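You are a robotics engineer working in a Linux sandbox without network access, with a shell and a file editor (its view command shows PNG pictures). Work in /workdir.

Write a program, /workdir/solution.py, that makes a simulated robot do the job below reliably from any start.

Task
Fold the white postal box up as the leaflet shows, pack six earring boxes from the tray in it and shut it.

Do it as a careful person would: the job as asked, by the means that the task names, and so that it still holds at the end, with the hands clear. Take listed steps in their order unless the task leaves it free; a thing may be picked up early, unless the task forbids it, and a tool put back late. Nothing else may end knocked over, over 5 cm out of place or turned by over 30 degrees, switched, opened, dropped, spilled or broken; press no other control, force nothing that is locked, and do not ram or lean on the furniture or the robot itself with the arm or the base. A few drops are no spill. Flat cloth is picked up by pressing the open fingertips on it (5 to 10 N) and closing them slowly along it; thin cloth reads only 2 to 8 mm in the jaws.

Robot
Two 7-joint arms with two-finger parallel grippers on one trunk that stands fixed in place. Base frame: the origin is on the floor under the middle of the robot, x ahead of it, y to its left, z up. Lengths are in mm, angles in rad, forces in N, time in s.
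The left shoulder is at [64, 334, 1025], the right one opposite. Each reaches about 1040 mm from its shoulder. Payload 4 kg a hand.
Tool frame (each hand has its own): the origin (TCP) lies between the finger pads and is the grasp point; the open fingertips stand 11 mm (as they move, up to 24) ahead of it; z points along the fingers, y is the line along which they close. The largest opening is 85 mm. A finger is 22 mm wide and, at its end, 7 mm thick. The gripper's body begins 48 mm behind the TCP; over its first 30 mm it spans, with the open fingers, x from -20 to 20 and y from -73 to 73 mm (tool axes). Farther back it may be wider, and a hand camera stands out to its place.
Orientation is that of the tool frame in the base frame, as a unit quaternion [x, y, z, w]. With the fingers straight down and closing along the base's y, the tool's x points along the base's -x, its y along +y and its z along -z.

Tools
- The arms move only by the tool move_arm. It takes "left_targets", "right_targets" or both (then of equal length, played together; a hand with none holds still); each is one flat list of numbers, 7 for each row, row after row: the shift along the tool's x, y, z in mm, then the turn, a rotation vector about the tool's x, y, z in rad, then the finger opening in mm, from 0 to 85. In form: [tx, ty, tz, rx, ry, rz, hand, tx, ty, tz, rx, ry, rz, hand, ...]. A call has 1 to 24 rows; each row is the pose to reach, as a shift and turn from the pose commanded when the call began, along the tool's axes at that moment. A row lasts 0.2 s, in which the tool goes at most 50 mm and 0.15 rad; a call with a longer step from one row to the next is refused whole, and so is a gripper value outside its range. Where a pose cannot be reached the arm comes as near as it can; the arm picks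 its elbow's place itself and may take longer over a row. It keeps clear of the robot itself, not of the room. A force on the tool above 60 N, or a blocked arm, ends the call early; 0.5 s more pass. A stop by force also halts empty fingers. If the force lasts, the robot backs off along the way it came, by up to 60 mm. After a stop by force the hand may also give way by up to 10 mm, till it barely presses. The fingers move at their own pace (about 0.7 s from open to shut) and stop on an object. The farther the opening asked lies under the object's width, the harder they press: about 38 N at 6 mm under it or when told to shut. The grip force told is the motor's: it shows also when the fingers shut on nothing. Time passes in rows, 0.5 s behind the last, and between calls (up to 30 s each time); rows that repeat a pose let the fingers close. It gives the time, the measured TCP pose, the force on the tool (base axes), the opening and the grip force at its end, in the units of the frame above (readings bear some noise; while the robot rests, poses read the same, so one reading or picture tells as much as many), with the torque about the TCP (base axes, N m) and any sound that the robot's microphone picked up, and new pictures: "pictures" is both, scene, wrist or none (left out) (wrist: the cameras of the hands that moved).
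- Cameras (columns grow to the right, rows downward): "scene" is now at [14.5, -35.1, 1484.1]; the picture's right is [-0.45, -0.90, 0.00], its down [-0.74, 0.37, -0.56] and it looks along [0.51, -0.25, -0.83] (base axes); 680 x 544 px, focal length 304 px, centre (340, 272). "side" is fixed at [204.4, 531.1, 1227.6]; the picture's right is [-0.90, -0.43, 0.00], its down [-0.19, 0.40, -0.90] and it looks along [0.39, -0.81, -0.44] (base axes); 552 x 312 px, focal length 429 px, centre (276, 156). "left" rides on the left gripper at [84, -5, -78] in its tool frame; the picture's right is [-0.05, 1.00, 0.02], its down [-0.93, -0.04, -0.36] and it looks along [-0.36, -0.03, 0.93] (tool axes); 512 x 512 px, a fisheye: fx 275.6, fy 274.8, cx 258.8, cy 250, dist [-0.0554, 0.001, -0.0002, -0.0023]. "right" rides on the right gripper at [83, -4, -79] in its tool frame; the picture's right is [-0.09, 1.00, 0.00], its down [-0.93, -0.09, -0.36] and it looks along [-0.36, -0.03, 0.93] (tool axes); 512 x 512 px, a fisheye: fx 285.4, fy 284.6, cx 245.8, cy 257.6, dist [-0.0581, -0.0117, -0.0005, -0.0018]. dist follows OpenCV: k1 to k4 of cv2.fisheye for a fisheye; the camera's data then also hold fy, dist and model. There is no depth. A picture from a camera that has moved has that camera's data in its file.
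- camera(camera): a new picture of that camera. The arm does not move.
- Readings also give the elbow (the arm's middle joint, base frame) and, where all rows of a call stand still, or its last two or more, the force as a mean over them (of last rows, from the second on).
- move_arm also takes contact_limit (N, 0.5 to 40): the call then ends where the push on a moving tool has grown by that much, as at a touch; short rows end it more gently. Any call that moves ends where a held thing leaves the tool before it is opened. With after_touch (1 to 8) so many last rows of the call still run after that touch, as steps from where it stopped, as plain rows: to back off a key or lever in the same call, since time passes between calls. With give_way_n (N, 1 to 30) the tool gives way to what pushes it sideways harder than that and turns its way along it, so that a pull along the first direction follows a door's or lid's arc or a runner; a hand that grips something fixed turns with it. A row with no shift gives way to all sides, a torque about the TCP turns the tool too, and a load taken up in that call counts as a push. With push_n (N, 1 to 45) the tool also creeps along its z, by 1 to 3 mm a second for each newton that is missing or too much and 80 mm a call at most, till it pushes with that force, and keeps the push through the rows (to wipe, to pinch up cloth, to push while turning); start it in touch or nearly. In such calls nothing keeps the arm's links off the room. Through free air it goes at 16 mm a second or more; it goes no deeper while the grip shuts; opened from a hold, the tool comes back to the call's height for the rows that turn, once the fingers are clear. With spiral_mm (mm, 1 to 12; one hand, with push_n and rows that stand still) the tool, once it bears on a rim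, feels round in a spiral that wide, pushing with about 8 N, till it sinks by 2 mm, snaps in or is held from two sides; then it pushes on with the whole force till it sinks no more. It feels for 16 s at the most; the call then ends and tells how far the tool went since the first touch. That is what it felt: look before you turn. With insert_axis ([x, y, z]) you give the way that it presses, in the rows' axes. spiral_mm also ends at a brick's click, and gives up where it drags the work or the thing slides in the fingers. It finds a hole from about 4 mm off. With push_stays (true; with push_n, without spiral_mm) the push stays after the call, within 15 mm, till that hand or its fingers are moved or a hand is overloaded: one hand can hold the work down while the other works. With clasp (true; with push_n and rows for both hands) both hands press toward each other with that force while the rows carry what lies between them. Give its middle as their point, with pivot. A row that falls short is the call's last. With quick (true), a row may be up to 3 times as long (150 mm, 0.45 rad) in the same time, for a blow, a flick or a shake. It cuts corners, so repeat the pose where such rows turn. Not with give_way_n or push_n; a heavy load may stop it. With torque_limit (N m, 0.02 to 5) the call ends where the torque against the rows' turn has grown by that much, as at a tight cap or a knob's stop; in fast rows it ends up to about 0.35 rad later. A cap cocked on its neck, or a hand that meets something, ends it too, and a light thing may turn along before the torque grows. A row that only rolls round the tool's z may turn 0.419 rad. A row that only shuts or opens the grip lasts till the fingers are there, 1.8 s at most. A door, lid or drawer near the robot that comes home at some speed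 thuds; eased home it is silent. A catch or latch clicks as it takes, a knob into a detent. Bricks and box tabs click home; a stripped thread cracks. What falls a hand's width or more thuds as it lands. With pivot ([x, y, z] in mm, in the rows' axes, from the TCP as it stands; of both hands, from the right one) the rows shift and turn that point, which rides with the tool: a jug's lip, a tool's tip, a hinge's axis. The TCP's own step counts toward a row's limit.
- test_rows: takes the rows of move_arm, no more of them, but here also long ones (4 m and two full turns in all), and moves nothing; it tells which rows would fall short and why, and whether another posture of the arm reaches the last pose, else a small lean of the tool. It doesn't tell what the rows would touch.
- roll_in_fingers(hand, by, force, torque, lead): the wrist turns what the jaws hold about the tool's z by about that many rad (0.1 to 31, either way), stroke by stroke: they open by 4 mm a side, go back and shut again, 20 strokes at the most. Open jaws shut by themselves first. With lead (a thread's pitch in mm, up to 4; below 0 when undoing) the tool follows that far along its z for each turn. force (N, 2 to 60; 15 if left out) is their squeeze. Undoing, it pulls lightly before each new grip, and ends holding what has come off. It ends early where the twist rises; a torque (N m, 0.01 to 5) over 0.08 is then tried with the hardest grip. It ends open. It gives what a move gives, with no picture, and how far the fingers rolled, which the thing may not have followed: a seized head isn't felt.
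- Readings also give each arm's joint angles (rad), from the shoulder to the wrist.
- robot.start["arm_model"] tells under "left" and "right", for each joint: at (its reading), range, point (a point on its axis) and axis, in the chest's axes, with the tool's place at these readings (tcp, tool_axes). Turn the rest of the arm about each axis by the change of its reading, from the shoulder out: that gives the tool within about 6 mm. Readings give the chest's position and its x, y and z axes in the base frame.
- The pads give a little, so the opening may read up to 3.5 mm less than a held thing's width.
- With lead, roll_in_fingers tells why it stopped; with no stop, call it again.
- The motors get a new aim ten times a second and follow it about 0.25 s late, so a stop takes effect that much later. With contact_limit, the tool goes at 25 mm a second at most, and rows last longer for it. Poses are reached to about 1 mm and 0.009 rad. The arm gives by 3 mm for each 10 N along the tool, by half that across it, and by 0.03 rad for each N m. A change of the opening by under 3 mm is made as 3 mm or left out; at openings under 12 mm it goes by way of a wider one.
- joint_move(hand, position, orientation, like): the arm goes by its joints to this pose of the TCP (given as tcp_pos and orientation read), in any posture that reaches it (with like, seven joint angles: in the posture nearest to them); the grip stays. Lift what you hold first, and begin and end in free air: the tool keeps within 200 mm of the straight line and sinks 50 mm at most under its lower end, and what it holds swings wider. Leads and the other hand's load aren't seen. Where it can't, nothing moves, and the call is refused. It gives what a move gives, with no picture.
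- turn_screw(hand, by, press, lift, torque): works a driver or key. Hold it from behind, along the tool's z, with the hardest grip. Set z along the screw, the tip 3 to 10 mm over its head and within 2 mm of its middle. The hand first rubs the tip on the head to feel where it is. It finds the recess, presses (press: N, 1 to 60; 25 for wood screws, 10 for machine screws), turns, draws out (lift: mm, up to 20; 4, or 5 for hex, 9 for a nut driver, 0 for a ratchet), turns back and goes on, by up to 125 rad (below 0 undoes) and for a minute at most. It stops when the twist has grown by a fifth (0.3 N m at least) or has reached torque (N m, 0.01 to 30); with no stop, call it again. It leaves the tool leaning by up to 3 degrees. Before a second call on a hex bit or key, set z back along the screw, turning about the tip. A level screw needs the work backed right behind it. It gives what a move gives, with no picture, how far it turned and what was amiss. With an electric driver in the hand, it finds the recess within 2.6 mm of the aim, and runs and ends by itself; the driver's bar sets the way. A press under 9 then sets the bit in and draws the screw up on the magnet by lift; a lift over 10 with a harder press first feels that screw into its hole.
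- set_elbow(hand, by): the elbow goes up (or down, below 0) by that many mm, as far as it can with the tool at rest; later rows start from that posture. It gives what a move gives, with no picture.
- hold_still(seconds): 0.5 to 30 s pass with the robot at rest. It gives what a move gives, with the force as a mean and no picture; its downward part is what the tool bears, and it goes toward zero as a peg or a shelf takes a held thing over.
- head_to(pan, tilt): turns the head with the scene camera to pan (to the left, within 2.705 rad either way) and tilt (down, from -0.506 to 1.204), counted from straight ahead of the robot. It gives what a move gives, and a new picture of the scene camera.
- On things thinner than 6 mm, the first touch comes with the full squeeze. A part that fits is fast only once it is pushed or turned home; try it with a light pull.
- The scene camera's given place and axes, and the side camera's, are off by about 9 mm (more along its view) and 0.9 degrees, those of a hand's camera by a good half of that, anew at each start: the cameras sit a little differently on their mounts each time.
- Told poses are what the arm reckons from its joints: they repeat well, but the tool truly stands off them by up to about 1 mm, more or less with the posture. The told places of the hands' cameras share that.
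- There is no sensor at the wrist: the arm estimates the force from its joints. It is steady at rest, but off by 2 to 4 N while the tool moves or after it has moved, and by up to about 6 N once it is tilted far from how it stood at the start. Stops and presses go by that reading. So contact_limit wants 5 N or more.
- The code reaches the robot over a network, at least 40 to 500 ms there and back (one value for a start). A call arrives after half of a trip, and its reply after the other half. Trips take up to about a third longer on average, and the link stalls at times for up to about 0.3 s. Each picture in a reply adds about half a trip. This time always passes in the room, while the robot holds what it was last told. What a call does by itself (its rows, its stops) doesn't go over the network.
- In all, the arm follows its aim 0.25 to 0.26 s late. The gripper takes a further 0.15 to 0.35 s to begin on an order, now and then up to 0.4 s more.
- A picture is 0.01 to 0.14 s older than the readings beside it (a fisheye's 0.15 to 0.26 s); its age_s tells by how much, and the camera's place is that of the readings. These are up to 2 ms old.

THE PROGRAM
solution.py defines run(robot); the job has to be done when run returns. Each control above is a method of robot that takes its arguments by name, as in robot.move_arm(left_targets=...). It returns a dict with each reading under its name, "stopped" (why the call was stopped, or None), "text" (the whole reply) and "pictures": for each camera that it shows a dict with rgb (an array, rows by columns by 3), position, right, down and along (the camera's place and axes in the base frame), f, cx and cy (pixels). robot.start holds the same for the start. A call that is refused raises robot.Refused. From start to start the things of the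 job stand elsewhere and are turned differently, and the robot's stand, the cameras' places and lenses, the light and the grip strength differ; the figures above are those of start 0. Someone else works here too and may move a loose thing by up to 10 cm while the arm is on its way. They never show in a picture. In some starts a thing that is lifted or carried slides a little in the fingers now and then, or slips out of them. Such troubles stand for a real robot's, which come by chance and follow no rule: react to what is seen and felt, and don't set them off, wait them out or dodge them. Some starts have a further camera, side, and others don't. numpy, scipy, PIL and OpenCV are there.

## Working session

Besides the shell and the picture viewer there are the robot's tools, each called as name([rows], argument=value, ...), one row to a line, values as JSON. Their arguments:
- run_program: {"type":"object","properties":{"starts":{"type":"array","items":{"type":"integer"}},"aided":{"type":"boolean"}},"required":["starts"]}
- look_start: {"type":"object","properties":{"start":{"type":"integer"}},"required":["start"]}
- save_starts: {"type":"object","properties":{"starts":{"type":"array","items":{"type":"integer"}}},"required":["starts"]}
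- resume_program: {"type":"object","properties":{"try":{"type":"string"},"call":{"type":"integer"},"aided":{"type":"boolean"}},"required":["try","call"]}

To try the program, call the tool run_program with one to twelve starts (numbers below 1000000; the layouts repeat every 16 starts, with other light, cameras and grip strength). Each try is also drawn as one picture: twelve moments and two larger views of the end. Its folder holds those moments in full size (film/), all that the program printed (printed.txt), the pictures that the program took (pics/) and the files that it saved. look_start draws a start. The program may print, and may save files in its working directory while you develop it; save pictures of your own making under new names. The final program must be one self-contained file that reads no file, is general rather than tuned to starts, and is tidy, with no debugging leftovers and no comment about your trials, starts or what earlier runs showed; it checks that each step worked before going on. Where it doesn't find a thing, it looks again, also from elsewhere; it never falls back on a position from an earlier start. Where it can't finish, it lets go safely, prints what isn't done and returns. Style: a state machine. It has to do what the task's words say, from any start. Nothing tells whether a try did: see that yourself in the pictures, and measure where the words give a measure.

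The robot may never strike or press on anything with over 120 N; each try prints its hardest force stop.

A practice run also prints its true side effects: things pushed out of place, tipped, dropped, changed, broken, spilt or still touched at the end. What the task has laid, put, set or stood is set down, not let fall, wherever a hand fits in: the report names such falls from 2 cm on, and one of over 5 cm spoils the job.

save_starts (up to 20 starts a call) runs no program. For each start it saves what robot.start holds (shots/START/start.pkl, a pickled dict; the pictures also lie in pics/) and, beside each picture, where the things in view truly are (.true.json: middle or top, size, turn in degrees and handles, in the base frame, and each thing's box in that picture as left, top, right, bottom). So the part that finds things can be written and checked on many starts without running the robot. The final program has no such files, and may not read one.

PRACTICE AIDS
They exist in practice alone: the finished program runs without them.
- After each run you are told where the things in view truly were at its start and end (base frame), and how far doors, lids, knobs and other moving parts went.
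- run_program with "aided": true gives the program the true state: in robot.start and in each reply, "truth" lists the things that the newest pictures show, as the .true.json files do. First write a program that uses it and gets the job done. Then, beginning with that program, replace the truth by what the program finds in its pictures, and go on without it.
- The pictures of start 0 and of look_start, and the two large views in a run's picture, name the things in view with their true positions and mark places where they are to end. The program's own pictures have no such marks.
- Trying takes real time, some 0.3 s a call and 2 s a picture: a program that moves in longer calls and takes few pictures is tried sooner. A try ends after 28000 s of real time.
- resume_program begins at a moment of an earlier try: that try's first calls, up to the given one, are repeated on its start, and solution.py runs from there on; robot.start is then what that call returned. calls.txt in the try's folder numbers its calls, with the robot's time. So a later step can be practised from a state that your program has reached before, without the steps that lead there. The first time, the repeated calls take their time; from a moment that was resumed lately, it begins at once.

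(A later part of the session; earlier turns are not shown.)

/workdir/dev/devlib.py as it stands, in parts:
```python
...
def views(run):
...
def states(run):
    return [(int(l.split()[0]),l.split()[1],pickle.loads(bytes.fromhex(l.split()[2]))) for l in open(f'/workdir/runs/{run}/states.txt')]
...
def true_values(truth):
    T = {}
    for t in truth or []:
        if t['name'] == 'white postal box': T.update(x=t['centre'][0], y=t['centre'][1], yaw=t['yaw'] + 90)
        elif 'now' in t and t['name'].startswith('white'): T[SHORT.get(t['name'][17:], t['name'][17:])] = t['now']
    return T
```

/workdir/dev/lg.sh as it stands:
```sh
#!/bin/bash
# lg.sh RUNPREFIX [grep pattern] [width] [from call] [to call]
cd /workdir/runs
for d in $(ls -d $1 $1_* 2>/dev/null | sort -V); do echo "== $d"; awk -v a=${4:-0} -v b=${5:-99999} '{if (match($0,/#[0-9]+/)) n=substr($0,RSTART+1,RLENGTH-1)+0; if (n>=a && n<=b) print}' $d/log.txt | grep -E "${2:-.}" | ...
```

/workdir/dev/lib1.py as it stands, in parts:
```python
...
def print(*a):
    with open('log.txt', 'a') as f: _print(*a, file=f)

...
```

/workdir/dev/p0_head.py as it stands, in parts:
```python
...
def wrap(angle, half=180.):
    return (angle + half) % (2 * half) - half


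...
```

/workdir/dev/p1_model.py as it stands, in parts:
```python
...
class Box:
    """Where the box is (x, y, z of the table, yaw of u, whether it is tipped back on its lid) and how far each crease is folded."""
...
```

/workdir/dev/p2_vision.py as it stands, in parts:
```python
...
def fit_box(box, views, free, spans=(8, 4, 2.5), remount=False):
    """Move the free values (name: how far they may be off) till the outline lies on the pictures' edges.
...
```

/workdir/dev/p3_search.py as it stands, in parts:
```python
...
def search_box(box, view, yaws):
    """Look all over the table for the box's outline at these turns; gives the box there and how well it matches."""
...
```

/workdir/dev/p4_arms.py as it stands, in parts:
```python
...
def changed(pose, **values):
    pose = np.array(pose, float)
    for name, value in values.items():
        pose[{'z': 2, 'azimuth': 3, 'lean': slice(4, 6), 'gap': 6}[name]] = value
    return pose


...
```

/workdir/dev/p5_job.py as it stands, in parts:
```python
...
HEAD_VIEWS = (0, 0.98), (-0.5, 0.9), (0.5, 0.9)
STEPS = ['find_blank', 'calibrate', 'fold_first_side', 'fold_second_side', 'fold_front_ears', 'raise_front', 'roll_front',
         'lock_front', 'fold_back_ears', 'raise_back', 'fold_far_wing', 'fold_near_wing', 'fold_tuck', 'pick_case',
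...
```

```bash
cd /workdir/dev && cat sv.py; cat devlib.py; cat p2_vision.py
```

```text
"""sv.py RUN n n n ... [RUN n ...] : draw the views at these call numbers (believed angles, pose fitted); -r raw; -s small"""
import sys
exec(open('/workdir/dev/devlib.py').read())
a=[x for x in sys.argv[1:] if not x.startswith('-')]
ims=[]; count=sum(x.isdigit() for x in a)
for x in a:
    if not x.isdigit():
        V=views(x)
        if not count: print(' '.join(f"{d['n']}{d['name'][0]}" for d in V))
        continue
    d=min(V,key=lambda d:abs(d['n']-int(x)))
    s=1.5 if count<3 and '-s' not in sys.argv else 1
    if '-r' in sys.argv:
        im=cv2.resize(d['view'].rgb.astype(np.uint8),None,fx=s,fy=s); im=im[::-1,::-1] if 'dist' in d['pic'] else im
    else:
        box=Box(**d['box'])
        b,sh=fit_box(box,[d['view']],dict(x=20,y=20,yaw=5))
        print(d['n'],round(sh,2),[float(round(b[k]-box[k],1)) for k in('x','y','yaw')])
        im=draw(b,d['view'],s)
    if d['name']=='scene' and '-f' not in sys.argv:
        c=(d['view'].project(Box(**d['box']).at(70,0,60))*s).astype(int); r=int(110*s)
        im=cv2.resize(im[max(0,c[1]-r):c[1]+r,max(0,c[0]-r):c[0]+r],(int(512*s),)*2,interpolation=cv2.INTER_CUBIC)
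    ims.append(im)
if ims: save(ims)
import pickle, json, time
for f in ('p0_head','p1_model','p2_vision','p3_search','p3_t_cases'): exec(open(f'/workdir/dev/{f}.py').read())
np.set_printoptions(suppress=True, precision=2, linewidth=200)
def view_of(reply, name, mount=None):
    solids=[]
    for h in HANDS:
        solids+=hand_solids(np.array(reply[h+'_tcp_pos']),Rotation.from_quat(reply[h+'_orientation']).as_matrix(),reply[h+'_finger_gap'],None if h==name else reply[h+'_elbow'])
    return View(reply['pictures'][name],name,mount,solids)
def draw(box, view, s=2, panels=None):
    im=cv2.resize(view.rgb.astype(np.uint8),None,fx=s,fy=s,interpolation=cv2.INTER_CUBIC)
    for name,flat,px,ac in visible_edges(box,view):
        seen,real=find_edges(view,px,ac,2.5)
        ok=real&(np.linalg.norm(seen-px,axis=1)<1.5)
        for p,r in zip(px,ok): cv2.circle(im,tuple(int(round((v+0.5)*s-0.5)) for v in p),1,(0,255,0) if r else (255,0,0),-1)
    return im[::-1,::-1] if 'dist' in view.data else im
def save(ims,path='/tmp/m.png',cols=3):
    h=max(i.shape[0] for i in ims);w=max(i.shape[1] for i in ims);cols=min(cols,len(ims))
    W=np.zeros((h*((len(ims)+cols-1)//cols),w*cols,3),np.uint8)
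    for k,i in enumerate(ims): W[(k//cols)*h:(k//cols)*h+i.shape[0],(k%cols)*w:(k%cols)*w+i.shape[1]]=i
    cv2.imwrite(path,W[:,:,::-1])
import glob
def views(run):
    out=[]
    with open(f'/workdir/runs/{run}/views.pkl','rb') as f:
        while True:
            try: d=pickle.load(f)
            except EOFError: break
            d['pic']['rgb']=cv2.imdecode(d['pic']['rgb'],1)
            d['view']=View(d['pic'],d['name'],d['mount'],d['hands'])
            out.append(d)
    return out
def states(run):
    return [(int(l.split()[0]),l.split()[1],pickle.loads(bytes.fromhex(l.split()[2]))) for l in open(f'/workdir/runs/{run}/states.txt')]
def survey(i):
    run=('041' if i<8 else '042')+f'_start{i}'
    V=views(run); S=states(run)[-1][2]
    for d in V: d['view'].remount(S['mounts'][d['name']])
    return V,Box(**S['box'])
SHORT = {'front wall': 'front', 'wall top': 'top', 'inner wall': 'inner', 'back wall': 'back', 'lid flap': 'tuck', 'left lid wing': 'left wing', 'right lid wing': 'right wing'}
def true_values(truth):
    T = {}
    for t in truth or []:
        if t['name'] == 'white postal box': T.update(x=t['centre'][0], y=t['centre'][1], yaw=t['yaw'] + 90)
        elif 'now' in t and t['name'].startswith('white'): T[SHORT.get(t['name'][17:], t['name'][17:])] = t['now']
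    return T
# ---------------------------------------------------------------- seeing

CELL = 4.
GRID = np.stack(np.meshgrid(np.arange(-100, 1100, CELL), np.arange(-760, 760, CELL), indexing='ij'), -1)


def cells(points):
    return (np.asarray(points)[..., :2] - GRID[0, 0]) / CELL


class View:
    """One picture with its camera. mount is the camera's own error: a shift (mm) and a turn (degrees)."""

    def __init__(self, picture, name, mount=None, hands=()):
        self.name, self.data, self.hands = name, picture, hands
        self.rgb = np.asarray(picture['rgb'], np.float32)
        self.told = np.array(picture['position'], float)
        self.axes = Rotation.from_matrix(np.array([picture['right'], picture['down'], picture['along']]).T).as_matrix()
        self.remount(np.zeros(6) if mount is None else mount)
        self.smooth = cv2.GaussianBlur(self.rgb, (0, 0), 0.7)

    def remount(self, mount):
        self.mount = np.array(mount, float)
        self.eye = self.told + self.axes @ self.mount[:3]
        self.R = self.axes @ turn(self.mount[3:], 1.)

    def project(self, points):
        d, c = (np.asarray(points, float) - self.eye) @ self.R, self.data
        r = np.hypot(d[..., 0], d[..., 1]) + 1e-9
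        angle = np.arctan2(r, d[..., 2])
        if 'dist' in c:
            bent = angle * np.polyval(list(c['dist'])[::-1] + [1.], angle ** 2)
        else:
            bent = np.tan(np.minimum(angle, 1.3))
        bent = np.where(angle > 1.25, 9., bent) / r
        return np.stack([c['cx'] + c['f'] * bent * d[..., 0], c['cy'] + c.get('fy', c['f']) * bent * d[..., 1]], -1)

    def covers(self, pixels, margin=6):
        h, w, _ = self.rgb.shape
        inside = (pixels > margin).all(-1) & (pixels < (w - margin, h - margin)).all(-1)
        if 'dist' in self.data:
            inside &= np.linalg.norm(pixels - (self.data['cx'], self.data['cy']), axis=-1) < 1.0 * self.data['f'] - margin
        return inside

    def unhidden(self, points):
        """Which points no hand or arm hides."""
        clear = np.ones(points.shape[:-1], bool)
        way = points - self.eye
        for middle, R, half in self.hands:
            e, d = (self.eye - middle) @ R, way @ R
            d = np.where(np.abs(d) < 1e-9, 1e-9, d)
            a, b = (-half - e) / d, (half - e) / d
            enter, leave = np.minimum(a, b).max(-1), np.maximum(a, b).min(-1)
            clear &= ~((enter < leave) & (enter > 0) & (enter < 1))
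        return clear

    def sample(self, image, pixels):
        pixels = pixels.astype(np.float32)
        return cv2.remap(image, pixels[..., 0], pixels[..., 1], cv2.INTER_LINEAR, borderMode=cv2.BORDER_REPLICATE)

    def from_above(self, z, grid=GRID):
        """The colours of the level z at the grid's points, and which of these the camera sees."""
        points = np.dstack([grid, np.full(grid.shape[:2], z)])
        pixels = self.project(points)
        return self.sample(self.rgb, pixels), self.covers(pixels) & self.unhidden(points)


def hand_solids(tcp, R, gap, elbow=None):
    """Boxes (middle, axes, half sizes) that enclose a hand and, given its elbow, its arm."""
    tip = finger_reach(gap)
    parts = [((0, 0, -110), (42, 48, 62)), ((0, 0, -70), (22, 76, 30))]
    for s in (1, -1):
        parts += [((0, s * (gap / 2 + 7), tip - 20), (13, 9, 22)),
                  ((0, s * (gap / 2 + 16), tip - 52), (22, 28, 20))]
    if elbow is not None:
        parts += [((65, 0, -105), (50, 52, 38)), ((0, 0, -260), (55, 55, 110))]
    solids = [(tcp + R @ middle, R, np.array(half, float)) for middle, half in parts]
    if elbow is not None:
        wrist = tcp - 310 * R[:, 2]
        along = unit(np.array(elbow) - wrist)
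        across = unit(np.cross(along, [0.1, 0.2, 1.]))
        solids.append(((wrist + elbow) / 2, np.array([across, np.cross(along, across), along]).T, np.array([60, 60, 220.])))
    return solids


def finger_reach(gap):
    """How far the finger ends stand ahead of the TCP."""
    return math.sqrt(57.5 ** 2 - (gap / 2 - 5.5) ** 2) - 33.


def visible_edges(box, view):
    """Outline points that the view should show with the table or a dark cut edge beyond them."""
    found = []
    for name, (R, t) in box.frames().items():
        points, normals, cut = SAMPLES[name]
        facing = (view.eye - t) @ R[:, 2]
        flat = np.c_[points + CARD / 2 * normals * ~cut[:, None], np.full(len(points), math.copysign(CARD / 2, facing))]
        P, N = flat @ R.T + t, np.c_[normals, np.zeros(len(points))] @ R.T
        sight = (view.eye - P) / np.linalg.norm(view.eye - P, axis=1, keepdims=True)
        edge_shows = cut & ((sight * N).sum(1) > 0.45)
        out = N - edge_shows[:, None] * np.sign(facing) * R[:, 2]
        pixels = view.project(P)
        before = box.hits(view.eye, P - 2.5 * out)
        beyond = box.hits(view.eye, P + np.where(cut, 2.5, 1)[:, None] * N, skip=name)
        good = view.covers(pixels) & view.unhidden(P - 3 * out) & view.unhidden(P + 3 * out)
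        good &= (before > 0.99) & np.isfinite(before)
        good &= np.where(edge_shows, beyond > 0.99, np.isinf(beyond) & (np.abs(sight @ R[:, 2]) > 0.25))
        along = view.project(P + np.cross(R[:, 2], N)) - pixels
        across = along[:, ::-1] * (1, -1) / (np.linalg.norm(along, axis=1, keepdims=True) + 1e-9)
        across *= np.sign(((view.project(P + out) - pixels) * across).sum(1, keepdims=True))
        if good.any():
            found.append((name, flat[good], pixels[good], across[good]))
    return found


def find_edges(view, pixels, across, span):
    """Where, within span pixels across the expected edge, white card gives way to something darker or browner; and whether it does."""
    steps = np.arange(-span - 3, span + 3.01, 0.5)
    lines, along = pixels[:, None] + steps[None, :, None] * across[:, None], across[:, None, ::-1] * (1, -1)
    rgb = np.mean([view.sample(view.smooth, lines + k * along) for k in (-2, 0, 2)], 0)
    light, warm = rgb.min(2), np.log((rgb[..., 0] + 10) / (rgb[..., 2] + 10))
    dims = (light[:, :-4] - light[:, 4:]) / np.maximum(light.max(1, keepdims=True), 80)
    fall = (np.maximum(dims, 0) + 0.8 * (warm[:, 4:] - warm[:, :-4]))[:, 3:-3]
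    steps = steps[5:-5]
    best = np.argmax(fall[:, 1:-1] * (1 - 0.4 * (steps[1:-1] / span) ** 2), 1) + 1
    rows = np.arange(len(best))
    a, b, c = fall[rows, best - 1], fall[rows, best], fall[rows, best + 1]
    shift = steps[best] + 0.25 * (a - c) / np.minimum(a - 2 * b + c, -1e-6)
    real = (b >= a) & (b >= c) & (b > 0.1)
    return pixels + np.where(real, shift, 0)[:, None] * across, real


def fit_box(box, views, free, spans=(8, 4, 2.5), remount=False):
    """Move the free values (name: how far they may be off) till the outline lies on the pictures' edges.

    Gives the box and the share of its outline that was found, among the edges that run the worst way.
    With remount the cameras' mounts move too.
    """
    names = list(free)
    cameras = sorted({view.name for view in views}) if remount else []
    loose = np.array([free[n] for n in names] + [5, 5, 5, 0.6, 0.6, 0.6] * len(cameras), float)
    prior = np.array([box[n] for n in names] + [0.] * 6 * len(cameras))
    x = np.r_[prior[:len(names)], [v for c in cameras for v in next(w for w in views if w.name == c).mount]]

    def apply(x):
        for view in views if remount else ():
            at = len(names) + 6 * cameras.index(view.name)
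            view.remount(x[at:at + 6])
        return box.changed(dict(zip(names, x)))

    def misses(x):
        frames = apply(x).frames()
        return np.concatenate([((view.project(flat @ frames[name][0].T + frames[name][1]) - seen) * across).sum(1)
                               for view, name, flat, seen, across in matches])

    for span in spans:
        matches, expected, now = [], np.zeros((2, 2)), apply(x)
        for view in views:
            for name, flat, pixels, across in visible_edges(now, view):
                seen, real = find_edges(view, pixels, across, span)
                matches.append((view, name, flat[real], seen[real], across[real]))
                expected += across.T @ across
        if sum(len(m[2]) for m in matches) < 8:
            return box, 0.
        for step in range(4):
            miss = misses(x)
            if step % 2 == 0:
                slope = np.array([(misses(x + 0.01 * e) - miss) / 0.01 for e in np.eye(len(x))]).T
            weight = 1 / (1 + (miss / (span / 4)) ** 2) ** 2
            x = x - np.linalg.solve(slope.T @ (weight[:, None] * slope) + np.diag(4 / loose ** 2),
                                    slope.T @ (weight * miss) + 4 * (x - prior) / loose ** 2)
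    across = np.vstack([match[4] for match in matches])[np.abs(misses(x)) < 0.6 * span]
    few = 5 * np.eye(2)
    return apply(x), float(linalg.eigvalsh(across.T @ across + few * len(across) / expected.trace(), expected + few)[0])


def tint(rgb):
    """Colour without brightness, so that shadows don't show."""
    red, green, blue = np.moveaxis(np.log(cv2.GaussianBlur(rgb, (0, 0), 0.6) + 3), -1, 0)
    return np.dstack([red - blue, green - (red + blue) / 2])


def cast(points, eye, z):
    """Where the points appear on the level z."""
    return (eye + (points - eye) * ((eye[2] - z) / np.maximum(eye[2] - points[..., 2:], 20)))[..., :2]


def square(middle, reach, cell=1):
    return np.moveaxis(np.mgrid[-reach:reach:cell, -reach:reach:cell], 0, -1) + middle[:2]


def paint(grid, polygons):
    """A slightly blurred picture of these polygons (corners, value from 0 to 1) on a grid of 1 mm."""
    image = np.zeros(3 * np.array(grid.shape[:2]), np.uint8)
    for corners, value in polygons:
        cv2.fillPoly(image, [np.round(48 * (corners - grid[0, 0])[:, ::-1] + 16).astype(np.int32)], 255 * value, shift=4)
    image = cv2.resize(image, grid.shape[1::-1], interpolation=cv2.INTER_AREA)
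    return cv2.GaussianBlur(image.astype(np.float32) / 255, (0, 0), 1.2)


def white_faces(box, eye, grid):
    """The box's white faces as they appear against the table; its cut edges are brown."""
    faces, edges = [], []
    for name, (R, t) in box.frames().items():
        up = np.sign((eye - t) @ R[:, 2]) * CARD / 2 * R[:, 2]
        faces.append(PANELS[name][3] @ R[:, :2].T + t + up)
        points, normals, cut = SAMPLES[name]
        P, N = points[cut] @ R[:, :2].T + t, normals[cut] @ R[:, :2].T
        along = 2.5 * np.cross(N, R[:, 2])
        pieces = np.stack([along + up, along - up, -along - up, -along + up], 1) + (P + 0.05 * N)[:, None]
        edges.append(pieces[((eye - P) * N).sum(1) > 0])
    edges = np.vstack(edges)
    edges = edges[box.hits(eye, edges.mean(1)) > 0.995]
    return paint(grid, [(cast(face, eye, box['z']), 1) for face in faces] + [(e, 0.3) for e in cast(edges, eye, box['z'])])


def read_creases(box, view, table, creases):
    """Gives the box with each of these creases (name: least and most angle) as the picture shows it."""
    grid = square(box.at(60, 0), 280)
    rgb, seen = view.from_above(box['z'], grid)
    colour, faces = tint(rgb), white_faces(box, view.eye, grid)
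    card = seen & (faces > 0.9)
    off_white = np.linalg.norm(colour - np.median(colour[card], 0), axis=2)
    bright = rgb[..., 2] > 0.65 * np.median(rgb[card, 2])
    near = seen & (faces < 0.1) & ndimage.maximum_filter(faces > 0.9, 41)
    white = np.clip(1.1 - 1.2 * off_white / np.median(off_white[near]), 0, 1)
    least_miss = np.where(table.inland(grid) > 5, -1, -0.3 * bright)  # beyond the table, other things may be white too

    def misfit(guess):
        return (np.maximum(white_faces(guess, view.eye, grid) - white, least_miss) ** 2)[seen].sum()

    for step, reach in ((5, 360), (2, 10), (1, 2)):
        for name, (least, most) in creases.items():
            angles = np.arange(max(least, box[name] - reach), min(most, box[name] + reach) + 0.1, step)
            box = min([box] + [box.changed({name: angle}) for angle in angles], key=misfit)
    read_creases.misfit = misfit  # dev
    read_creases.debug = white * seen, white_faces(box, view.eye, grid)  # dev
    return box
```

```bash
cd /workdir/dev && cat p3_search.py; grep -h "calibrated\|STATE name=calibrate" ../runs/0[5-7]*/log.txt | sed -E 's/ Q .*ERR/ ERR/' | awk '{print $4,$5,$6}' | paste - - | sort -u | cut -c1-100
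```

```text
def silhouette(box, eye):
    """The cells of the table that the box hides from the eye."""
    mask = np.zeros(GRID.shape[:2], np.uint8)
    for name, (R, t) in box.frames().items():
        corners = cast(PANELS[name][3] @ R[:, :2].T + t, eye, box['z'])
        cv2.fillPoly(mask, [np.round(16 * cells(corners)[:, ::-1]).astype(np.int32)], 1, shift=4)
    return mask > 0


def slopes(image, blur):
    return np.dstack(np.gradient(cv2.GaussianBlur(image.astype(np.float32), (0, 0), blur)))


def search_box(box, view, yaws):
    """Look all over the table for the box's outline at these turns; gives the box there and how well it matches."""
    rgb, seen = view.from_above(box['z'])
    edges = slopes(np.log(rgb.min(2) + 10), 1.2) * seen[..., None]
    edges /= np.linalg.norm(edges, axis=2, keepdims=True) + 0.04
    best, found = -1., box
    for yaw in yaws:
        shape = slopes(silhouette(box.changed({'yaw': yaw}), view.eye), 1.)
        left, top, width, height = cv2.boundingRect(shape.any(2).astype(np.uint8))
        match = cv2.matchTemplate(edges, shape[top:top + height, left:left + width], cv2.TM_CCORR)
        _, score, _, (column, row) = cv2.minMaxLoc(match / np.linalg.norm(shape, axis=2).sum())
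        if score > best:
            best = score
            found = box.changed({'x': box['x'] + CELL * (row - top), 'y': box['y'] + CELL * (column - left), 'yaw': yaw})
    return found, best



HANDY = (450, -50, 90)
OVERHANG = -1000


class Table:
    """The table's front edge, and how far each spot is from the things that stand on it."""

    def __init__(self, view, box):
        rgb, seen = view.from_above(box['z'])
        red, green, blue = np.log(cv2.GaussianBlur(rgb, (0, 0), 0.7) + 8).transpose(2, 0, 1)
        colour = np.dstack([red - green, blue - green, 0.3 * green])
        from_box = CELL * ndimage.distance_transform_edt(~silhouette(box, view.eye))
        around = seen & (from_box > 10) & (from_box < 60)
        bare = around & (np.linalg.norm(colour - np.median(colour[around], 0), axis=2) < 0.08)
        x, y = ((GRID - box.at(0, 0)[:2]) / 300).transpose(2, 0, 1)
        terms = np.dstack([np.ones_like(x), x, y, x * x, x * y, y * y])
        for reach in (120, 240, 400):
            A = terms[bare]
            shading = terms @ np.linalg.solve(A.T @ A + np.diag([0, 5, 5, 50, 50, 50]), A.T @ colour[bare])
            bare = (np.linalg.norm(colour - shading, axis=2) < 0.085) & (from_box < reach)
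            bare = ndimage.binary_propagation(around & bare, mask=ndimage.binary_opening(bare, iterations=2))
        columns = np.flatnonzero(bare.sum(0) > 25)
        front = GRID[bare[:, columns].argmax(0), columns]
        lines = [np.polyfit((a[1], b[1]), (a[0], b[0]), 1) for a in front[::4] for b in front[::4] if b[1] - a[1] > 100]
        if not lines:
            raise Trouble('the table is not in sight')
        self.edge = max(lines, key=lambda line: (np.abs(np.polyval(line, front[:, 1]) - front[:, 0]) < 6).sum())
        things = ndimage.binary_opening(~bare & (from_box > 9) & (self.inland(GRID) > 15), np.ones((3, 3)))
        self.space = CELL * (ndimage.distance_transform_edt(~things) - ndimage.distance_transform_edt(things))

    def inland(self, points):
        return points[..., 0] - np.polyval(self.edge, points[..., 1])

    def room(self, points):
        return ndimage.map_coordinates(self.space, np.moveaxis(cells(points), -1, 0), order=1, mode='nearest')

    def crowding(self, places, spots):
        """For each place (x, y, yaw) of the box, how much its spots (u, v, room, way to the edge) lack."""
        places, spots = np.asarray(places, float)[..., None, :], np.asarray(spots, float)
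        at = (places[..., 0] + 1j * places[..., 1]
              + (spots[:, 0] + 1j * spots[:, 1]) * np.exp(1j * np.radians(places[..., 2])))
        points = np.stack([at.real, at.imag], -1)
        return np.maximum(0, np.maximum(spots[:, 2] - self.room(points), spots[:, 3] - self.inland(points)))

    def cost(self, places, spots):
        """Low where the box has room and lies handy: before the robot, with its lid to the left."""
        return (self.crowding(places, spots) ** 2).sum(-1) + ((np.subtract(places, HANDY) / (8, 20, 1.5)) ** 2).sum(-1)

    def best_place(self, spots):
        places = np.mgrid[400:600:5, -260:140:5, 65:116:5].reshape(3, -1).T
        return places[np.argmin(np.concatenate([self.cost(part, spots) for part in np.array_split(places, 20)]))]

    def way(self, start, goal, spots, steps=16):
        """Places along which the box can slide from start to goal clear of everything."""
        def strain(middle):
            places = np.vstack([start, middle.reshape(-1, 3), goal])
            passed = np.vstack([places[1:-1], (places[1:] + places[:-1]) / 2])
            return np.r_[(np.diff(places, axis=0) * (1, 1, 3)).ravel(), self.crowding(passed, spots).ravel()]

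        middle = optimize.least_squares(strain, np.linspace(start, goal, steps + 1)[1:-1].ravel(), max_nfev=40).x
        return np.vstack([start, middle.reshape(-1, 3), goal])

name=calibrate ERR -0.2,16.2,0.8	share=0.85 ERR -0.4,-0.2,-0.0
name=calibrate ERR -0.5,0.1,-0.1	name=calibrate ERR -3.8,7.9,0.4
name=calibrate ERR -0.6,0.1,-0.1	name=calibrate ERR -0.5,0.1,-0.1
name=calibrate ERR -0.6,0.2,-0.1	name=calibrate ERR -0.6,0.2,-0.1
name=calibrate ERR -1.6,9.8,-0.5	share=0.86 ERR -0.7,0.3,-0.9
name=calibrate ERR -11.9,-15.8,-0.1	share=0.78 ERR -0.8,-0.2,0.3
name=calibrate ERR -14.8,-3.2,0.4	share=0.83 ERR 0.7,-0.5,-0.4
name=calibrate ERR -18.7,1.6,-0.1	share=0.85 ERR -0.6,0.3,-0.2
name=calibrate ERR -3.5,9.3,-0.6	share=0.85 ERR -0.6,0.3,-0.9
name=calibrate ERR -9.6,-4.4,-0.4	share=0.82 ERR 0.0,-0.0,0.3
name=calibrate ERR 10.0,0.5,-0.3	share=0.84 ERR -0.0,0.3,0.1
name=calibrate ERR 3.2,-12.3,-0.4	share=0.86 ERR -0.7,0.0,-0.4
name=calibrate ERR 4.8,-4.1,-0.1	share=0.85 ERR 0.2,-0.5,-0.1
name=calibrate ERR 6.0,10.6,-0.2	share=0.85 ERR 1.2,-0.3,-0.1
name=calibrate ERR 7.3,-0.7,-0.3	share=0.85 ERR -0.3,-0.2,0.0
name=calibrate ERR 8.3,2.4,0.3	share=0.81 ERR -1.0,-0.5,0.1
name=calibrate ERR 8.8,-20.0,0.2	share=0.81 ERR 0.2,-0.8,0.3
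share=0.30 ERR -15.2,-1.3,-0.0	name=calibrate ERR -2.6,15.9,-0.1
share=0.72 ERR -1.2,0.3,-0.8	name=calibrate ERR -0.7,0.6,-0.7
share=0.79 ERR 0.2,-1.0,0.1	name=calibrate ERR -8.1,8.5,0.8
share=0.81 ERR -1.1,-0.8,0.2	name=calibrate ERR -5.7,8.1,-0.2
share=0.81 ERR -1.3,-0.3,0.3	name=calibrate ERR 9.3,-10.5,0.5
share=0.82 ERR -0.4,-0.3,-0.1	name=calibrate ERR -1.5,4.0,-0.5
share=0.82 ERR 0.3,-0.0,0.5	name=calibrate ERR -8.6,1.2,-0.8
share=0.83 ERR -0.6,0.4,-0.2	name=calibrate ERR -0.5,0.2,-0.1
share=0.83 ERR 0.3,0.0,0.5	name=calibrate ERR -9.0,26.0,0.7
share=0.83 ERR 0.6,-0.5,-0.3	name=calibrate ERR -1.6,4.0,-0.5
share=0.84 ERR -0.1,0.3,-0.7	name=calibrate ERR 10.2,-15.9,-0.1
share=0.84 ERR 0.6,0.9,-0.6	name=calibrate ERR 16.2,4.2,-0.7
share=0.85 ERR 0.2,0.4,-0.3	name=calibrate ERR 0.9,-14.2,-0.2
share=0.85 ERR 0.8,-0.0,0.3	name=calibrate ERR -29.9,-9.5,-0.6
share=0.86 ERR 0.7,1.1,0.9	
share=0.88 ERR -0.6,0.2,-0.3	name=calibrate ERR -18.5,1.6,-0.0
share=0.88 ERR 0.3,-0.1,0.2	name=calibrate ERR 2.0,-20.2,-0.2
share=0.89 ERR 1.1,-0.3,0.3	name=calibrate ERR 5.5,-2.9,0.6
```

```bash
cd /workdir/dev && cat > tc.py <<'E'
import sys
exec(open('/workdir/dev/devlib.py').read())
from multiprocessing import Pool
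def one(run):
    V=[d for d in views(run) if d['state']=='calibrate' and d['name']!='scene'][:6]
    S=[s for s in states(run) if s[1]=='fold_first_side']
    if len(V)<6 or not S: return None
    z=S[0][2]['box']['z']; box=Box(**V[0]['box']).changed({'z':z}); T=true_values(V[0]['truth'])
    out=run
    for k in (1,4):
        b,sc=search_box(box,V[k]['view'],box['yaw']+np.arange(-4,5,2))
        out+=f" | {b['x']-T['x']:.0f},{b['y']-T['y']:.0f},{wrap(b['yaw']-T['yaw']):.0f} sc={sc:.2f}"
    b,sh=fit_box(b,[d['view'] for d in V],dict(x=20,y=20,yaw=5),spans=(24,12,6,3,2.5),remount=True)
    return out+f" -> {b['x']-T['x']:.1f},{b['y']-T['y']:.1f} {sh:.2f}"
runs=[r.split('/')[-2] for p in ('057','072','052') for r in glob.glob(f'/workdir/runs/{p}_*/views.pkl')]
with Pool(4) as P:
    for r in P.map(one,runs): print(r)
E
nproc; time OMP_NUM_THREADS=1 python3 tc.py
```

```text
2
057_start127 | 2,0,-1 sc=0.79 | -2,-4,-1 sc=0.69 -> 0.3,0.0 0.83
057_start1 | 2,-3,1 sc=0.79 | -2,-11,1 sc=0.79 -> 1.2,-1.0 0.80
057_start23 | 5,6,-0 sc=0.54 | -7,2,-0 sc=0.72 -> -0.6,0.4 0.83
057_start142 | -1,5,-1 sc=0.79 | -1,1,-1 sc=0.59 -> -0.6,0.2 0.87
057_start30 | -1,-4,-0 sc=0.52 | 7,0,-0 sc=0.54 -> 0.6,-0.4 0.82
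057_start112 | -0,0,-1 sc=0.68 | -0,0,-1 sc=0.70 -> -0.4,-0.3 0.82
072_start205 | 7,5,-1 sc=0.75 | -5,1,-1 sc=0.76 -> 0.2,0.4 0.86
072_start200 | 3,-2,1 sc=0.55 | -5,-2,1 sc=0.78 -> 0.8,-0.0 0.85
072_start204 | 8,0,-1 sc=0.68 | -4,0,-1 sc=0.75 -> -1.2,0.2 0.73
072_start127 | 2,0,-1 sc=0.79 | -2,-4,-1 sc=0.68 -> 0.3,-0.0 0.83
072_start211 | 1,5,1 sc=0.75 | 1,5,1 sc=0.72 -> 0.7,1.2 0.85
072_start202 | 5,-4,-0 sc=0.71 | -3,-0,-0 sc=0.74 -> -1.2,-0.8 0.80
072_start203 | -2,4,-0 sc=0.69 | 2,4,-0 sc=0.75 -> 0.6,0.9 0.85
072_start210 | -6,0,-0 sc=0.74 | -2,0,-0 sc=0.74 -> -1.3,-0.3 0.81
072_start206 | 5,2,-0 sc=0.75 | -3,2,-0 sc=0.58 -> -0.1,0.3 0.84
072_start201 | -2,7,-1 sc=0.78 | 6,-1,-1 sc=0.62 -> 0.9,0.1 0.89
None
052_start20 | 1,-4,0 sc=0.75 | 5,0,0 sc=0.65 -> 0.2,-0.8 0.82
052_start12 | 1,1,-1 sc=0.74 | 1,1,-1 sc=0.80 -> -0.6,0.3 0.84
052_start35 | 0,-0,0 sc=0.71 | 8,-4,0 sc=0.81 -> 0.3,-0.1 0.88
052_start17 | 0,2,0 sc=0.80 | -4,-6,0 sc=0.79 -> 0.1,-0.5 0.81
052_start21 | -4,4,-0 sc=0.64 | -8,4,-0 sc=0.75 -> -0.8,-0.2 0.79
052_start23 | 5,6,-0 sc=0.53 | -7,2,-0 sc=0.72 -> -0.6,0.3 0.85
052_start40 | 2,4,-0 sc=0.75 | -2,-0,-0 sc=0.61 -> 1.1,-0.3 0.89
real	0m42.822s
user	1m17.300s
sys	0m5.813s
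```

```bash
cd /workdir/dev && ./lg.sh 072_start127 'rolling|rolled|TROUBLE|locked' 170 0 330
```

```text
== 072_start127
#196 rolling gap=38 | r [-122.7 0.4 52.6] e=[-0.3 0.3 0.3] f=[-0.9 -1.7 0 ] g=38.4 || {y=2 front=63.8}
#197 rolling gap=38 | r [-95.4 0.5 56.1] e=[-0.6 -0.3 0.5] f=[-0.4 -2 0 ] g=38.4 || {inner=3 top=4 front=82.1}
#198 rolling gap=38 | r [-74.1 0.3 53.8] e=[-0.4 -0.9 1.2] f=[-1.3 -2.8 1.9] g=38.8 || {inner=8.2 top=10.6 front=91}
#199 rolling gap=38 | r [-62.1 0.1 47.9] e=[-0.1 0.2 1.9] f=[-0.8 -3.1 4 ] g=39.2 || {top=36.6 inner=12.3 rfe=107.9 lfe=107.8}
#200 rolling gap=38 | r [-61.4 0.2 40.7] e=[0 1.1 3.4] f=[-0.3 0.7 6.9] g=39.6 || {top=56.6 rfe=105.4 lfe=105.4}
#201 rolling gap=29.4 | r [-56.7 0.2 31.1] e=[0 1 3] f=[-0.3 0.9 5.8] g=30.4 || {top=87.2 inner=10.2 lfe=94.9 rfe=95.1}
#201 half rolled | r [-56.7 0.2 31.1] e=[0 1 3] f=[-0.3 0.9 5.8] g=30.4
#202 rolling gap=27 | r [-57.9 0.2 25.5] e=[-0.1 0.6 5.6] f=[-2.1 -2 12.3] g=27.6 || {top=98.6 inner=15.8}
#203 rolling gap=25.7 | r [-57.9 -0.2 17.5] e=[0.3 0.8 4.7] f=[-0.6 -0.9 8.1] g=27.6 || {inner=35 rfe=94 lfe=93.9}
#204 rolling gap=25.5 | r [-58.1 -0.2 2.9] e=[0.4 0.6 4.9] f=[0.4 -0.4 10.9] g=27.6 || {inner=51.1 rfe=92.8 lfe=92.7}
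#205 rolling gap=19 | r [-60.1 0 3 ] e=[0.2 1.4 1 ] f=[2.9 1 1.5] g=24 || {inner=58.1 front=88.6 top=97.4 rfe=90.5 lfe=90.4}
#206 rolling gap=14 | r [-63.2 0.2 5.2] e=[0.1 1.8 0.2] f=[2.8 3 -1.1] g=18.8 || {tip=1 inner=82.9 top=81.8 rfe=89.4 lfe=89.4}
#207 rolling gap=9 | r [-64.9 0.3 4.6] e=[0.3 3.6 -0.4] f=[3.8 4.3 -1.9] g=15.2 || {inner=97.2 top=73.5}
#208 rolled force=15 | r [-65.4 0.4 4.8] e=[0.1 3.2 -0.2] f=[3.5 3.8 -1.9] g=14.8 || {y=1.00 inner=99 top=72.6}
#208 TROUBLE text=the inner wall has not come over ERR 0.3,2.4,0.5
#237 rolling gap=38 | r [-87.3 0.5 42.4] e=[-0.5 0.4 0.1] f=[-0.5 0.4 0.2] g=38.4 || {x=402}
#238 rolling gap=38 | r [-65.4 0.1 42.3] e=[-0.2 -0.4 0.3] f=[0.6 -1.9 0.7] g=38.8 || {front=71.4}
#239 rolling gap=38 | r [-55.4 0.3 36.6] e=[-0.5 -1 0.6] f=[-0.7 -3.8 3.2] g=39.2 || {front=87.2}
#240 rolling gap=38 | r [-55.9 0.1 35.5] e=[-0.3 -0.9 0.8] f=[-0.9 -2.8 3.6] g=38.8
#241 rolling gap=38 | r [-62.2 0.4 28.2] e=[-0.4 0.2 0.8] f=[-0.8 0.8 0.8] g=38.8 || {top=62.2 inner=57.2 front=67.8}
#242 rolling gap=25.4 | r [-61.9 0.4 21.8] e=[-0.8 -2.2 1.4] f=[-1.8 -3.3 4.1] g=34.4 || {inner=90.7 top=36.1 front=69 lfe=90.7}
#242 half rolled | r [-61.9 0.4 21.8] e=[-0.8 -2.2 1.4] f=[-1.8 -3.3 4.1] g=34.4
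#243 rolling gap=27 | r [-60.9 0.5 20.9] e=[-0.9 -2.3 0.9] f=[-1.1 -3.4 1.7] g=33.6 || {inner=96.5 top=31.9 front=73.5 lfe=93.4 rfe=93.4}
#244 rolling gap=25.7 | r [-58.9 0.2 14.6] e=[-0.3 -0.1 1.9] f=[-1.6 0.8 3.4] g=30 || {inner=98.7 top=39.6 front=81.5 lfe=89.2 rfe=89.2}
#245 rolling gap=25.5 | r [-57.7 -1 2.5] e=[1.2 0.8 4.5] f=[-2.6 -1.2 7.3] g=31.6 || {inner=87.9 front=86.3 top=50.4}
#246 rolling gap=19 | r [-61.9 -0.7 3.2] e=[0.6 -0.5 1.2] f=[-0.5 -1.6 2.1] g=20.8 || {front=89.1 top=72.2}
#247 rolling gap=14 | r [-64.7 -0.8 5.3] e=[0.8 0.1 0.3] f=[1.1 1.3 -2.6] g=15.6 || {tip=1 inner=96 top=74.1}
#248 rolling gap=9 | r [-67.2 -0.3 4.7] e=[0.6 1.2 -0.3] f=[2.4 2.4 -2 ] g=10.8 || {inner=108.1 top=69.9}
#249 rolled force=17.8 | r [-67.9 -0.3 4.1] e=[0.4 0.6 -0.9] f=[1 3.1 -2.9] g=9.2 || {tip=0 top=71.4}
#256 locked clicks=2 | r [-61.7 -0.6 39.2] e=[1.1 2.1 10.2] f=[-1.6 0.8 19.5] g=0 || {top=91.6 inner=87.3 front=90.7 rs=92.1 ls=92.1}
```

```bash
cd /workdir/dev && grep -n "STATE name=shut_lid" ../runs/072_start127/log.txt | cut -c1-50; ./lg.sh 072_start127 '[{ ](ls|rs|lbe|rbe|lw|rw)=' 220 250 560 | sed -E 's/ \| [lr] .* \|\|/ ||/; s/ Q .*ERR/ ERR/'
```

```text
217:#586 t=1104 STATE name=shut_lid Q [ 0.5  0.2  
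== 072_start127
#256 locked clicks=2 || {top=91.6 inner=87.3 front=90.7 rs=92.1 ls=92.1}
#290 ear top || {lbe=170.6}
#292 ear rest || {lbe=101.9}
#295 ear top || {rbe=171.2}
#297 ear rest || {rbe=101.7}
#303 inspect shares=[0.69] angles={ls=95 rs=91.8 lbe=103 rbe=103} ERR 0.1,0.6,0.1
#346 first || {y=-31 rw=5.9}
#347 lift || {rw=54.9}
#348 top || {rw=158.5}
#350 rest || {rw=95.7}
#356 inspect shares=[0.29, 0.77] angles={back=38.6 rw=99} ERR 1.9,16.1,0.1 || {y=-49 z=748 tip=0 back=40.7}
#376 first || {x=450 y=-31 lw=1.30}
#377 lift || {lw=42.2}
#378 top || {lw=162.1}
#380 rest || {lw=97.3}
#386 inspect shares=[0.37, 0.7] angles={back=37.9 lw=101} ERR -0.8,12.2,0.1 || {y=-48 z=748 tip=0 back=40.2}
```

```bash
cd /workdir/dev && ./lg.sh 072_start127 '.' 260 555 720 | sed -E 's/ Q .*ERR/ ERR/' | grep -v "^#[0-9]* \(found\|count\|case\|ground\|gripped\|carried\|down\)" | tail -52
```

```text
#586 STATE name=shut_lid ERR -0.4,0.4,-0.2
#590 room now=0.05 best=0.00 goal=[450 -50 90] ERR -0.4,0.4,-0.2
#593 inspect shares=[0.66, 0.19] angles={back=40 lid=4.6} ERR -0.4,0.4,-0.2
#597 confirm share=0.72 moved=1.55 ERR 0.1,1.3,-0.1
 #598 limit right [-0 0.6 0 2.3 -1.4 0.8 2.9]
 #599 limit right [-0 0.6 0 2.4 -1.4 0.8 2.9]
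#601 side held | r [-21.3 91.2 28.7] e=[0.3 0.7 -0.3] f=[0.4 1 1.8] g=3.2 || {x=449 ls=91.1}
#606 half | l [5.6 0.6 101.6] e=[-0.6 -0.5 2.7] f=[0.9 2.7 1.3] g=50 | r [-20.9 91.5 28.6] e=[0 1.1 2.6] f=[1.2 0 8.2] g=3.2 || {lid=45.6}
#611 low | l [-9.9 0.4 73.4] e=[-0.4 -0.5 3.2] f=[0.7 2.9 2.4] g=50 | r [-109.9 -0 54.7] e=[0 1 -0.8] f=[-0.7 0.4 0.5] g=50.8 || {lid=67.5 back=91.2}
#612 pushed | l [-9 0.3 74.4] e=[-0.3 0.3 4.1] f=[-0.1 5.3 4.7] g=50 | r [-67 -0.4 41.8] e=[0.4 -0.6 -1.2] f=[0.6 -4.1 -0.1] g=50.8 || {tuck=100.1}
#613 in | l [-14.3 -0.6 60.3] e=[0.6 1.2 7.4] f=[-0.1 8.4 10.6] g=50.8 | r [-68.9 0.7 40.5] e=[-0.7 -2.4 -2.5] f=[-0.4 -6.1 -3.7] g=50.8 || {tuck=103.3 lid=78}
#614 low | l [-10.5 0.4 73 ] e=[-0.4 -1.2 2.7] f=[1.3 2.3 0 ] g=49.6 | r [-65.2 -0.2 43 ] e=[0.2 1.3 0 ] f=[-0.6 0.4 0.5] g=50.8 || {x=450 y=-42 tuck=87.9 lid=83.4}
#615 pushed | l [-10.5 0.4 72.8] e=[-0.4 -1.2 2.5] f=[1.4 2.4 0 ] g=49.6 | r [-63.2 0.1 43 ] e=[-0.1 0.7 0 ] f=[-0.2 -1.5 1.4] g=51.2 || {x=449 y=-38 tuck=83.5}
#616 in | l [-14.2 -0.8 64.4] e=[0.8 1.3 11.4] f=[-1.8 9.2 17.2] g=52 | r [-63.2 0 42.9] e=[-0 0.7 -0.1] f=[0.4 -1.9 0.6] g=51.2
 #617 note: ['stopped in row 4 (left hand): the held thing left the tool; the commanded pose is now the measured one']
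#618 low | l [-9.2 0.3 70.4] e=[-0.3 0.1 0.1] f=[0.3 2.1 0.6] g=49.6 | r [-63.1 0 43 ] e=[-0 0.8 0 ] f=[0.2 -0.6 0 ] g=51.2
#619 pushed | l [-9.4 0.4 70.7] e=[-0.4 0 0.5] f=[0.4 2 0.6] g=49.6 | r [-61.1 0.1 43.1] e=[-0.1 0.3 0.1] f=[-0.1 -1.5 1.4] g=50.8 || {y=-36}
#620 in | l [-13.4 -0.9 64.5] e=[0.9 2.1 11.6] f=[-1.2 9.3 20.5] g=52.4 | r [-61.2 0.1 43.2] e=[-0.1 0.2 0.2] f=[1 -2.4 0.9] g=50.8 || {tuck=86.2 lid=81.3}
#620 TROUBLE text=the flap does not go in ERR 0.2,-10.9,-0.3
 at [('shut_lid', 1504)]
#620 STATE name=recover ERR 0.2,-10.9,-0.3
 #622 note: ['stopped in row 4 (left hand): the held thing left the tool; the commanded pose is now the measured one']
#633 STATE name=check_lid ERR 2,0.6,-0.4
#639 inspect shares=[0.51] angles={lid=85} ERR 2,0.6,-0.4 || {lid=83.6 tuck=83.1 back=84}
 #642 note: ['left hand out of reach, approached as far as the arm can: row 1 (row 1: the arm would meet the other arm; short by 7 mm and 0 rad)', 'stopped in row 2 (right hand): the arm was blocked (hand on the other arm); the commanded pose is now the measur
#642 TROUBLE text=stopped in row 2 (right hand): the arm was blocked (hand on the other arm); the commanded pose is now the measured one ERR -0.2,0.4,-0.1
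 at [('check_lid', 1522), ('reach', 952), ('glide', 717), ('together', 702)]
#642 STATE name=recover ERR -0.2,0.4,-0.1
#650 STATE name=check_lid ERR 0.5,1,-0.3
#656 inspect shares=[0.31] angles={lid=82} ERR 0.5,1,-0.3 || {lbe=91.2}
#660 confirm share=0.74 moved=1.93 ERR -1,0.2,-0.1
#662 TROUBLE text=the lid stands open by 13 degrees ERR 0.7,-0.7,0 || {lid=76.7 tuck=92 top=91.5 inner=87.4 back=90.7}
 at [('check_lid', 1524)]
#662 STATE name=recover ERR 0.7,-0.7,0
 #664 note: ['stopped in row 4 (left hand): the held thing left the tool; the commanded pose is now the measured one']
#671 STATE name=check_lid ERR 0.7,1.2,-0.2
#677 inspect shares=[0.65] angles={lid=87} ERR 0.7,1.2,-0.2 || {lid=83.9 tuck=83 top=92.7 inner=86.2}
#681 confirm share=0.73 moved=5.9 ERR -3.9,-0.1,-0.1 || {back=84}
#684 TROUBLE text=the lid stands open by 8 degrees ERR 0.7,-3.8,-0.1 || {lid=78.4 tuck=90 back=89.2}
 at [('check_lid', 1524)]
#684 STATE name=recover ERR 0.7,-3.8,-0.1
 #686 note: ['stopped in row 4 (left hand): the held thing left the tool; the commanded pose is now the measured one']
#696 STATE name=check_lid ERR 1.9,0.2,-0.3
#702 inspect shares=[0.41] angles={lid=84} ERR 1.9,0.2,-0.3 || {lid=84 tuck=83 back=84 rbe=92.2}
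 #703 note: ['stopped in row 12 (right hand): the arm was blocked (hand on the other arm); the commanded pose is now the measured one']
#703 TROUBLE text=stopped in row 12 (right hand): the arm was blocked (hand on the other arm); the commanded pose is now the measured one ERR -0.4,0.2,-0.1
 at [('check_lid', 1522), ('reach', 949), ('over', 737), ('glide', 717), ('together', 702)]
#703 STATE name=recover ERR -0.4,0.2,-0.1
#709 STATE name=check_lid ERR 0.6,1.1,-0.2
#715 inspect shares=[0.16] angles={lid=83} ERR 0.6,1.1,-0.2
#715 TROUBLE text=the box is not as expected ERR 0.6,1.1,-0.2
 at [('check_lid', 1517), ('inspect', 917)]
```

```bash
cd /workdir/dev && cat > /tmp/q.py <<'E'
exec(open('/workdir/dev/devlib.py').read())
for d in views('072_start127'):
    if d['n']>290:
        T=true_values(d['truth'])
        print(d['n'],d['name'],[T.get(k) for k in ('left wing','right wing','left back ear','right back ear','left side','right side','back','lid','tuck')])
E
python3 /tmp/q.py | awk 'NR%5==0 || $1>580'; python3 sv.py -r 072_start127 639 660 677
```

```text
332 scene [None, None, None, None, None, None, None, None, 1.5]
386 left [97.3, 95.7, 101.3, 101.2, 92.0, None, 40.2, 2.4, 1.4]
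413 scene [None, None, None, None, None, None, None, None, 53.5]
446 right [None, None, None, None, None, None, None, None, None]
480 right [None, None, None, 101.1, None, 92.0, None, None, None]
519 right [None, None, None, 101.1, None, 92.0, 39.8, None, None]
558 right [97.3, None, 101.3, None, 92.0, None, None, 3.5, 53.4]
586 right [97.3, None, 101.3, None, 92.0, None, None, 3.5, 53.4]
590 scene [None, None, None, None, None, None, None, None, 53.4]
593 right [97.3, 95.7, 101.3, None, None, None, 39.8, 3.5, 53.4]
597 right [None, None, 101.3, None, 92.0, None, 39.8, None, None]
627 scene [None, None, None, None, None, None, None, None, None]
630 scene [None, None, None, None, None, None, None, None, None]
633 scene [None, None, None, None, None, None, None, None, None]
636 scene [None, None, None, None, None, None, None, None, None]
639 right [97.1, 95.6, None, None, 90.6, None, 84.0, 83.6, 83.1]
647 scene [None, None, None, None, None, None, None, None, None]
650 scene [None, None, None, None, None, None, None, None, None]
653 scene [None, None, None, None, None, None, None, None, None]
656 right [97.1, None, 91.2, None, 90.6, None, None, 83.6, 83.1]
660 left [97.1, 95.6, None, None, None, None, 84.0, 83.6, 83.1]
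668 scene [None, None, None, None, None, None, None, None, None]
671 scene [None, None, None, None, None, None, None, None, None]
674 scene [None, None, None, None, None, None, None, None, None]
677 right [97.1, 95.5, None, None, None, None, None, 83.9, 83.0]
681 left [97.1, 95.5, None, None, None, None, 84.0, 83.9, 83.0]
690 scene [None, None, None, None, None, None, None, None, None]
693 scene [None, None, None, None, None, None, None, None, None]
696 scene [None, None, None, None, None, None, None, None, None]
699 scene [None, None, None, None, None, None, None, None, None]
702 right [97.1, 95.5, 90.4, 92.2, None, None, 84.0, 84.0, 83.0]
706 scene [None, None, None, None, None, None, None, None, None]
709 scene [None, None, None, None, None, None, None, None, None]
712 scene [None, None, None, None, None, None, None, None, None]
715 right [97.1, None, 90.4, None, 90.6, None, 84.0, 84.0, 83.0]
```

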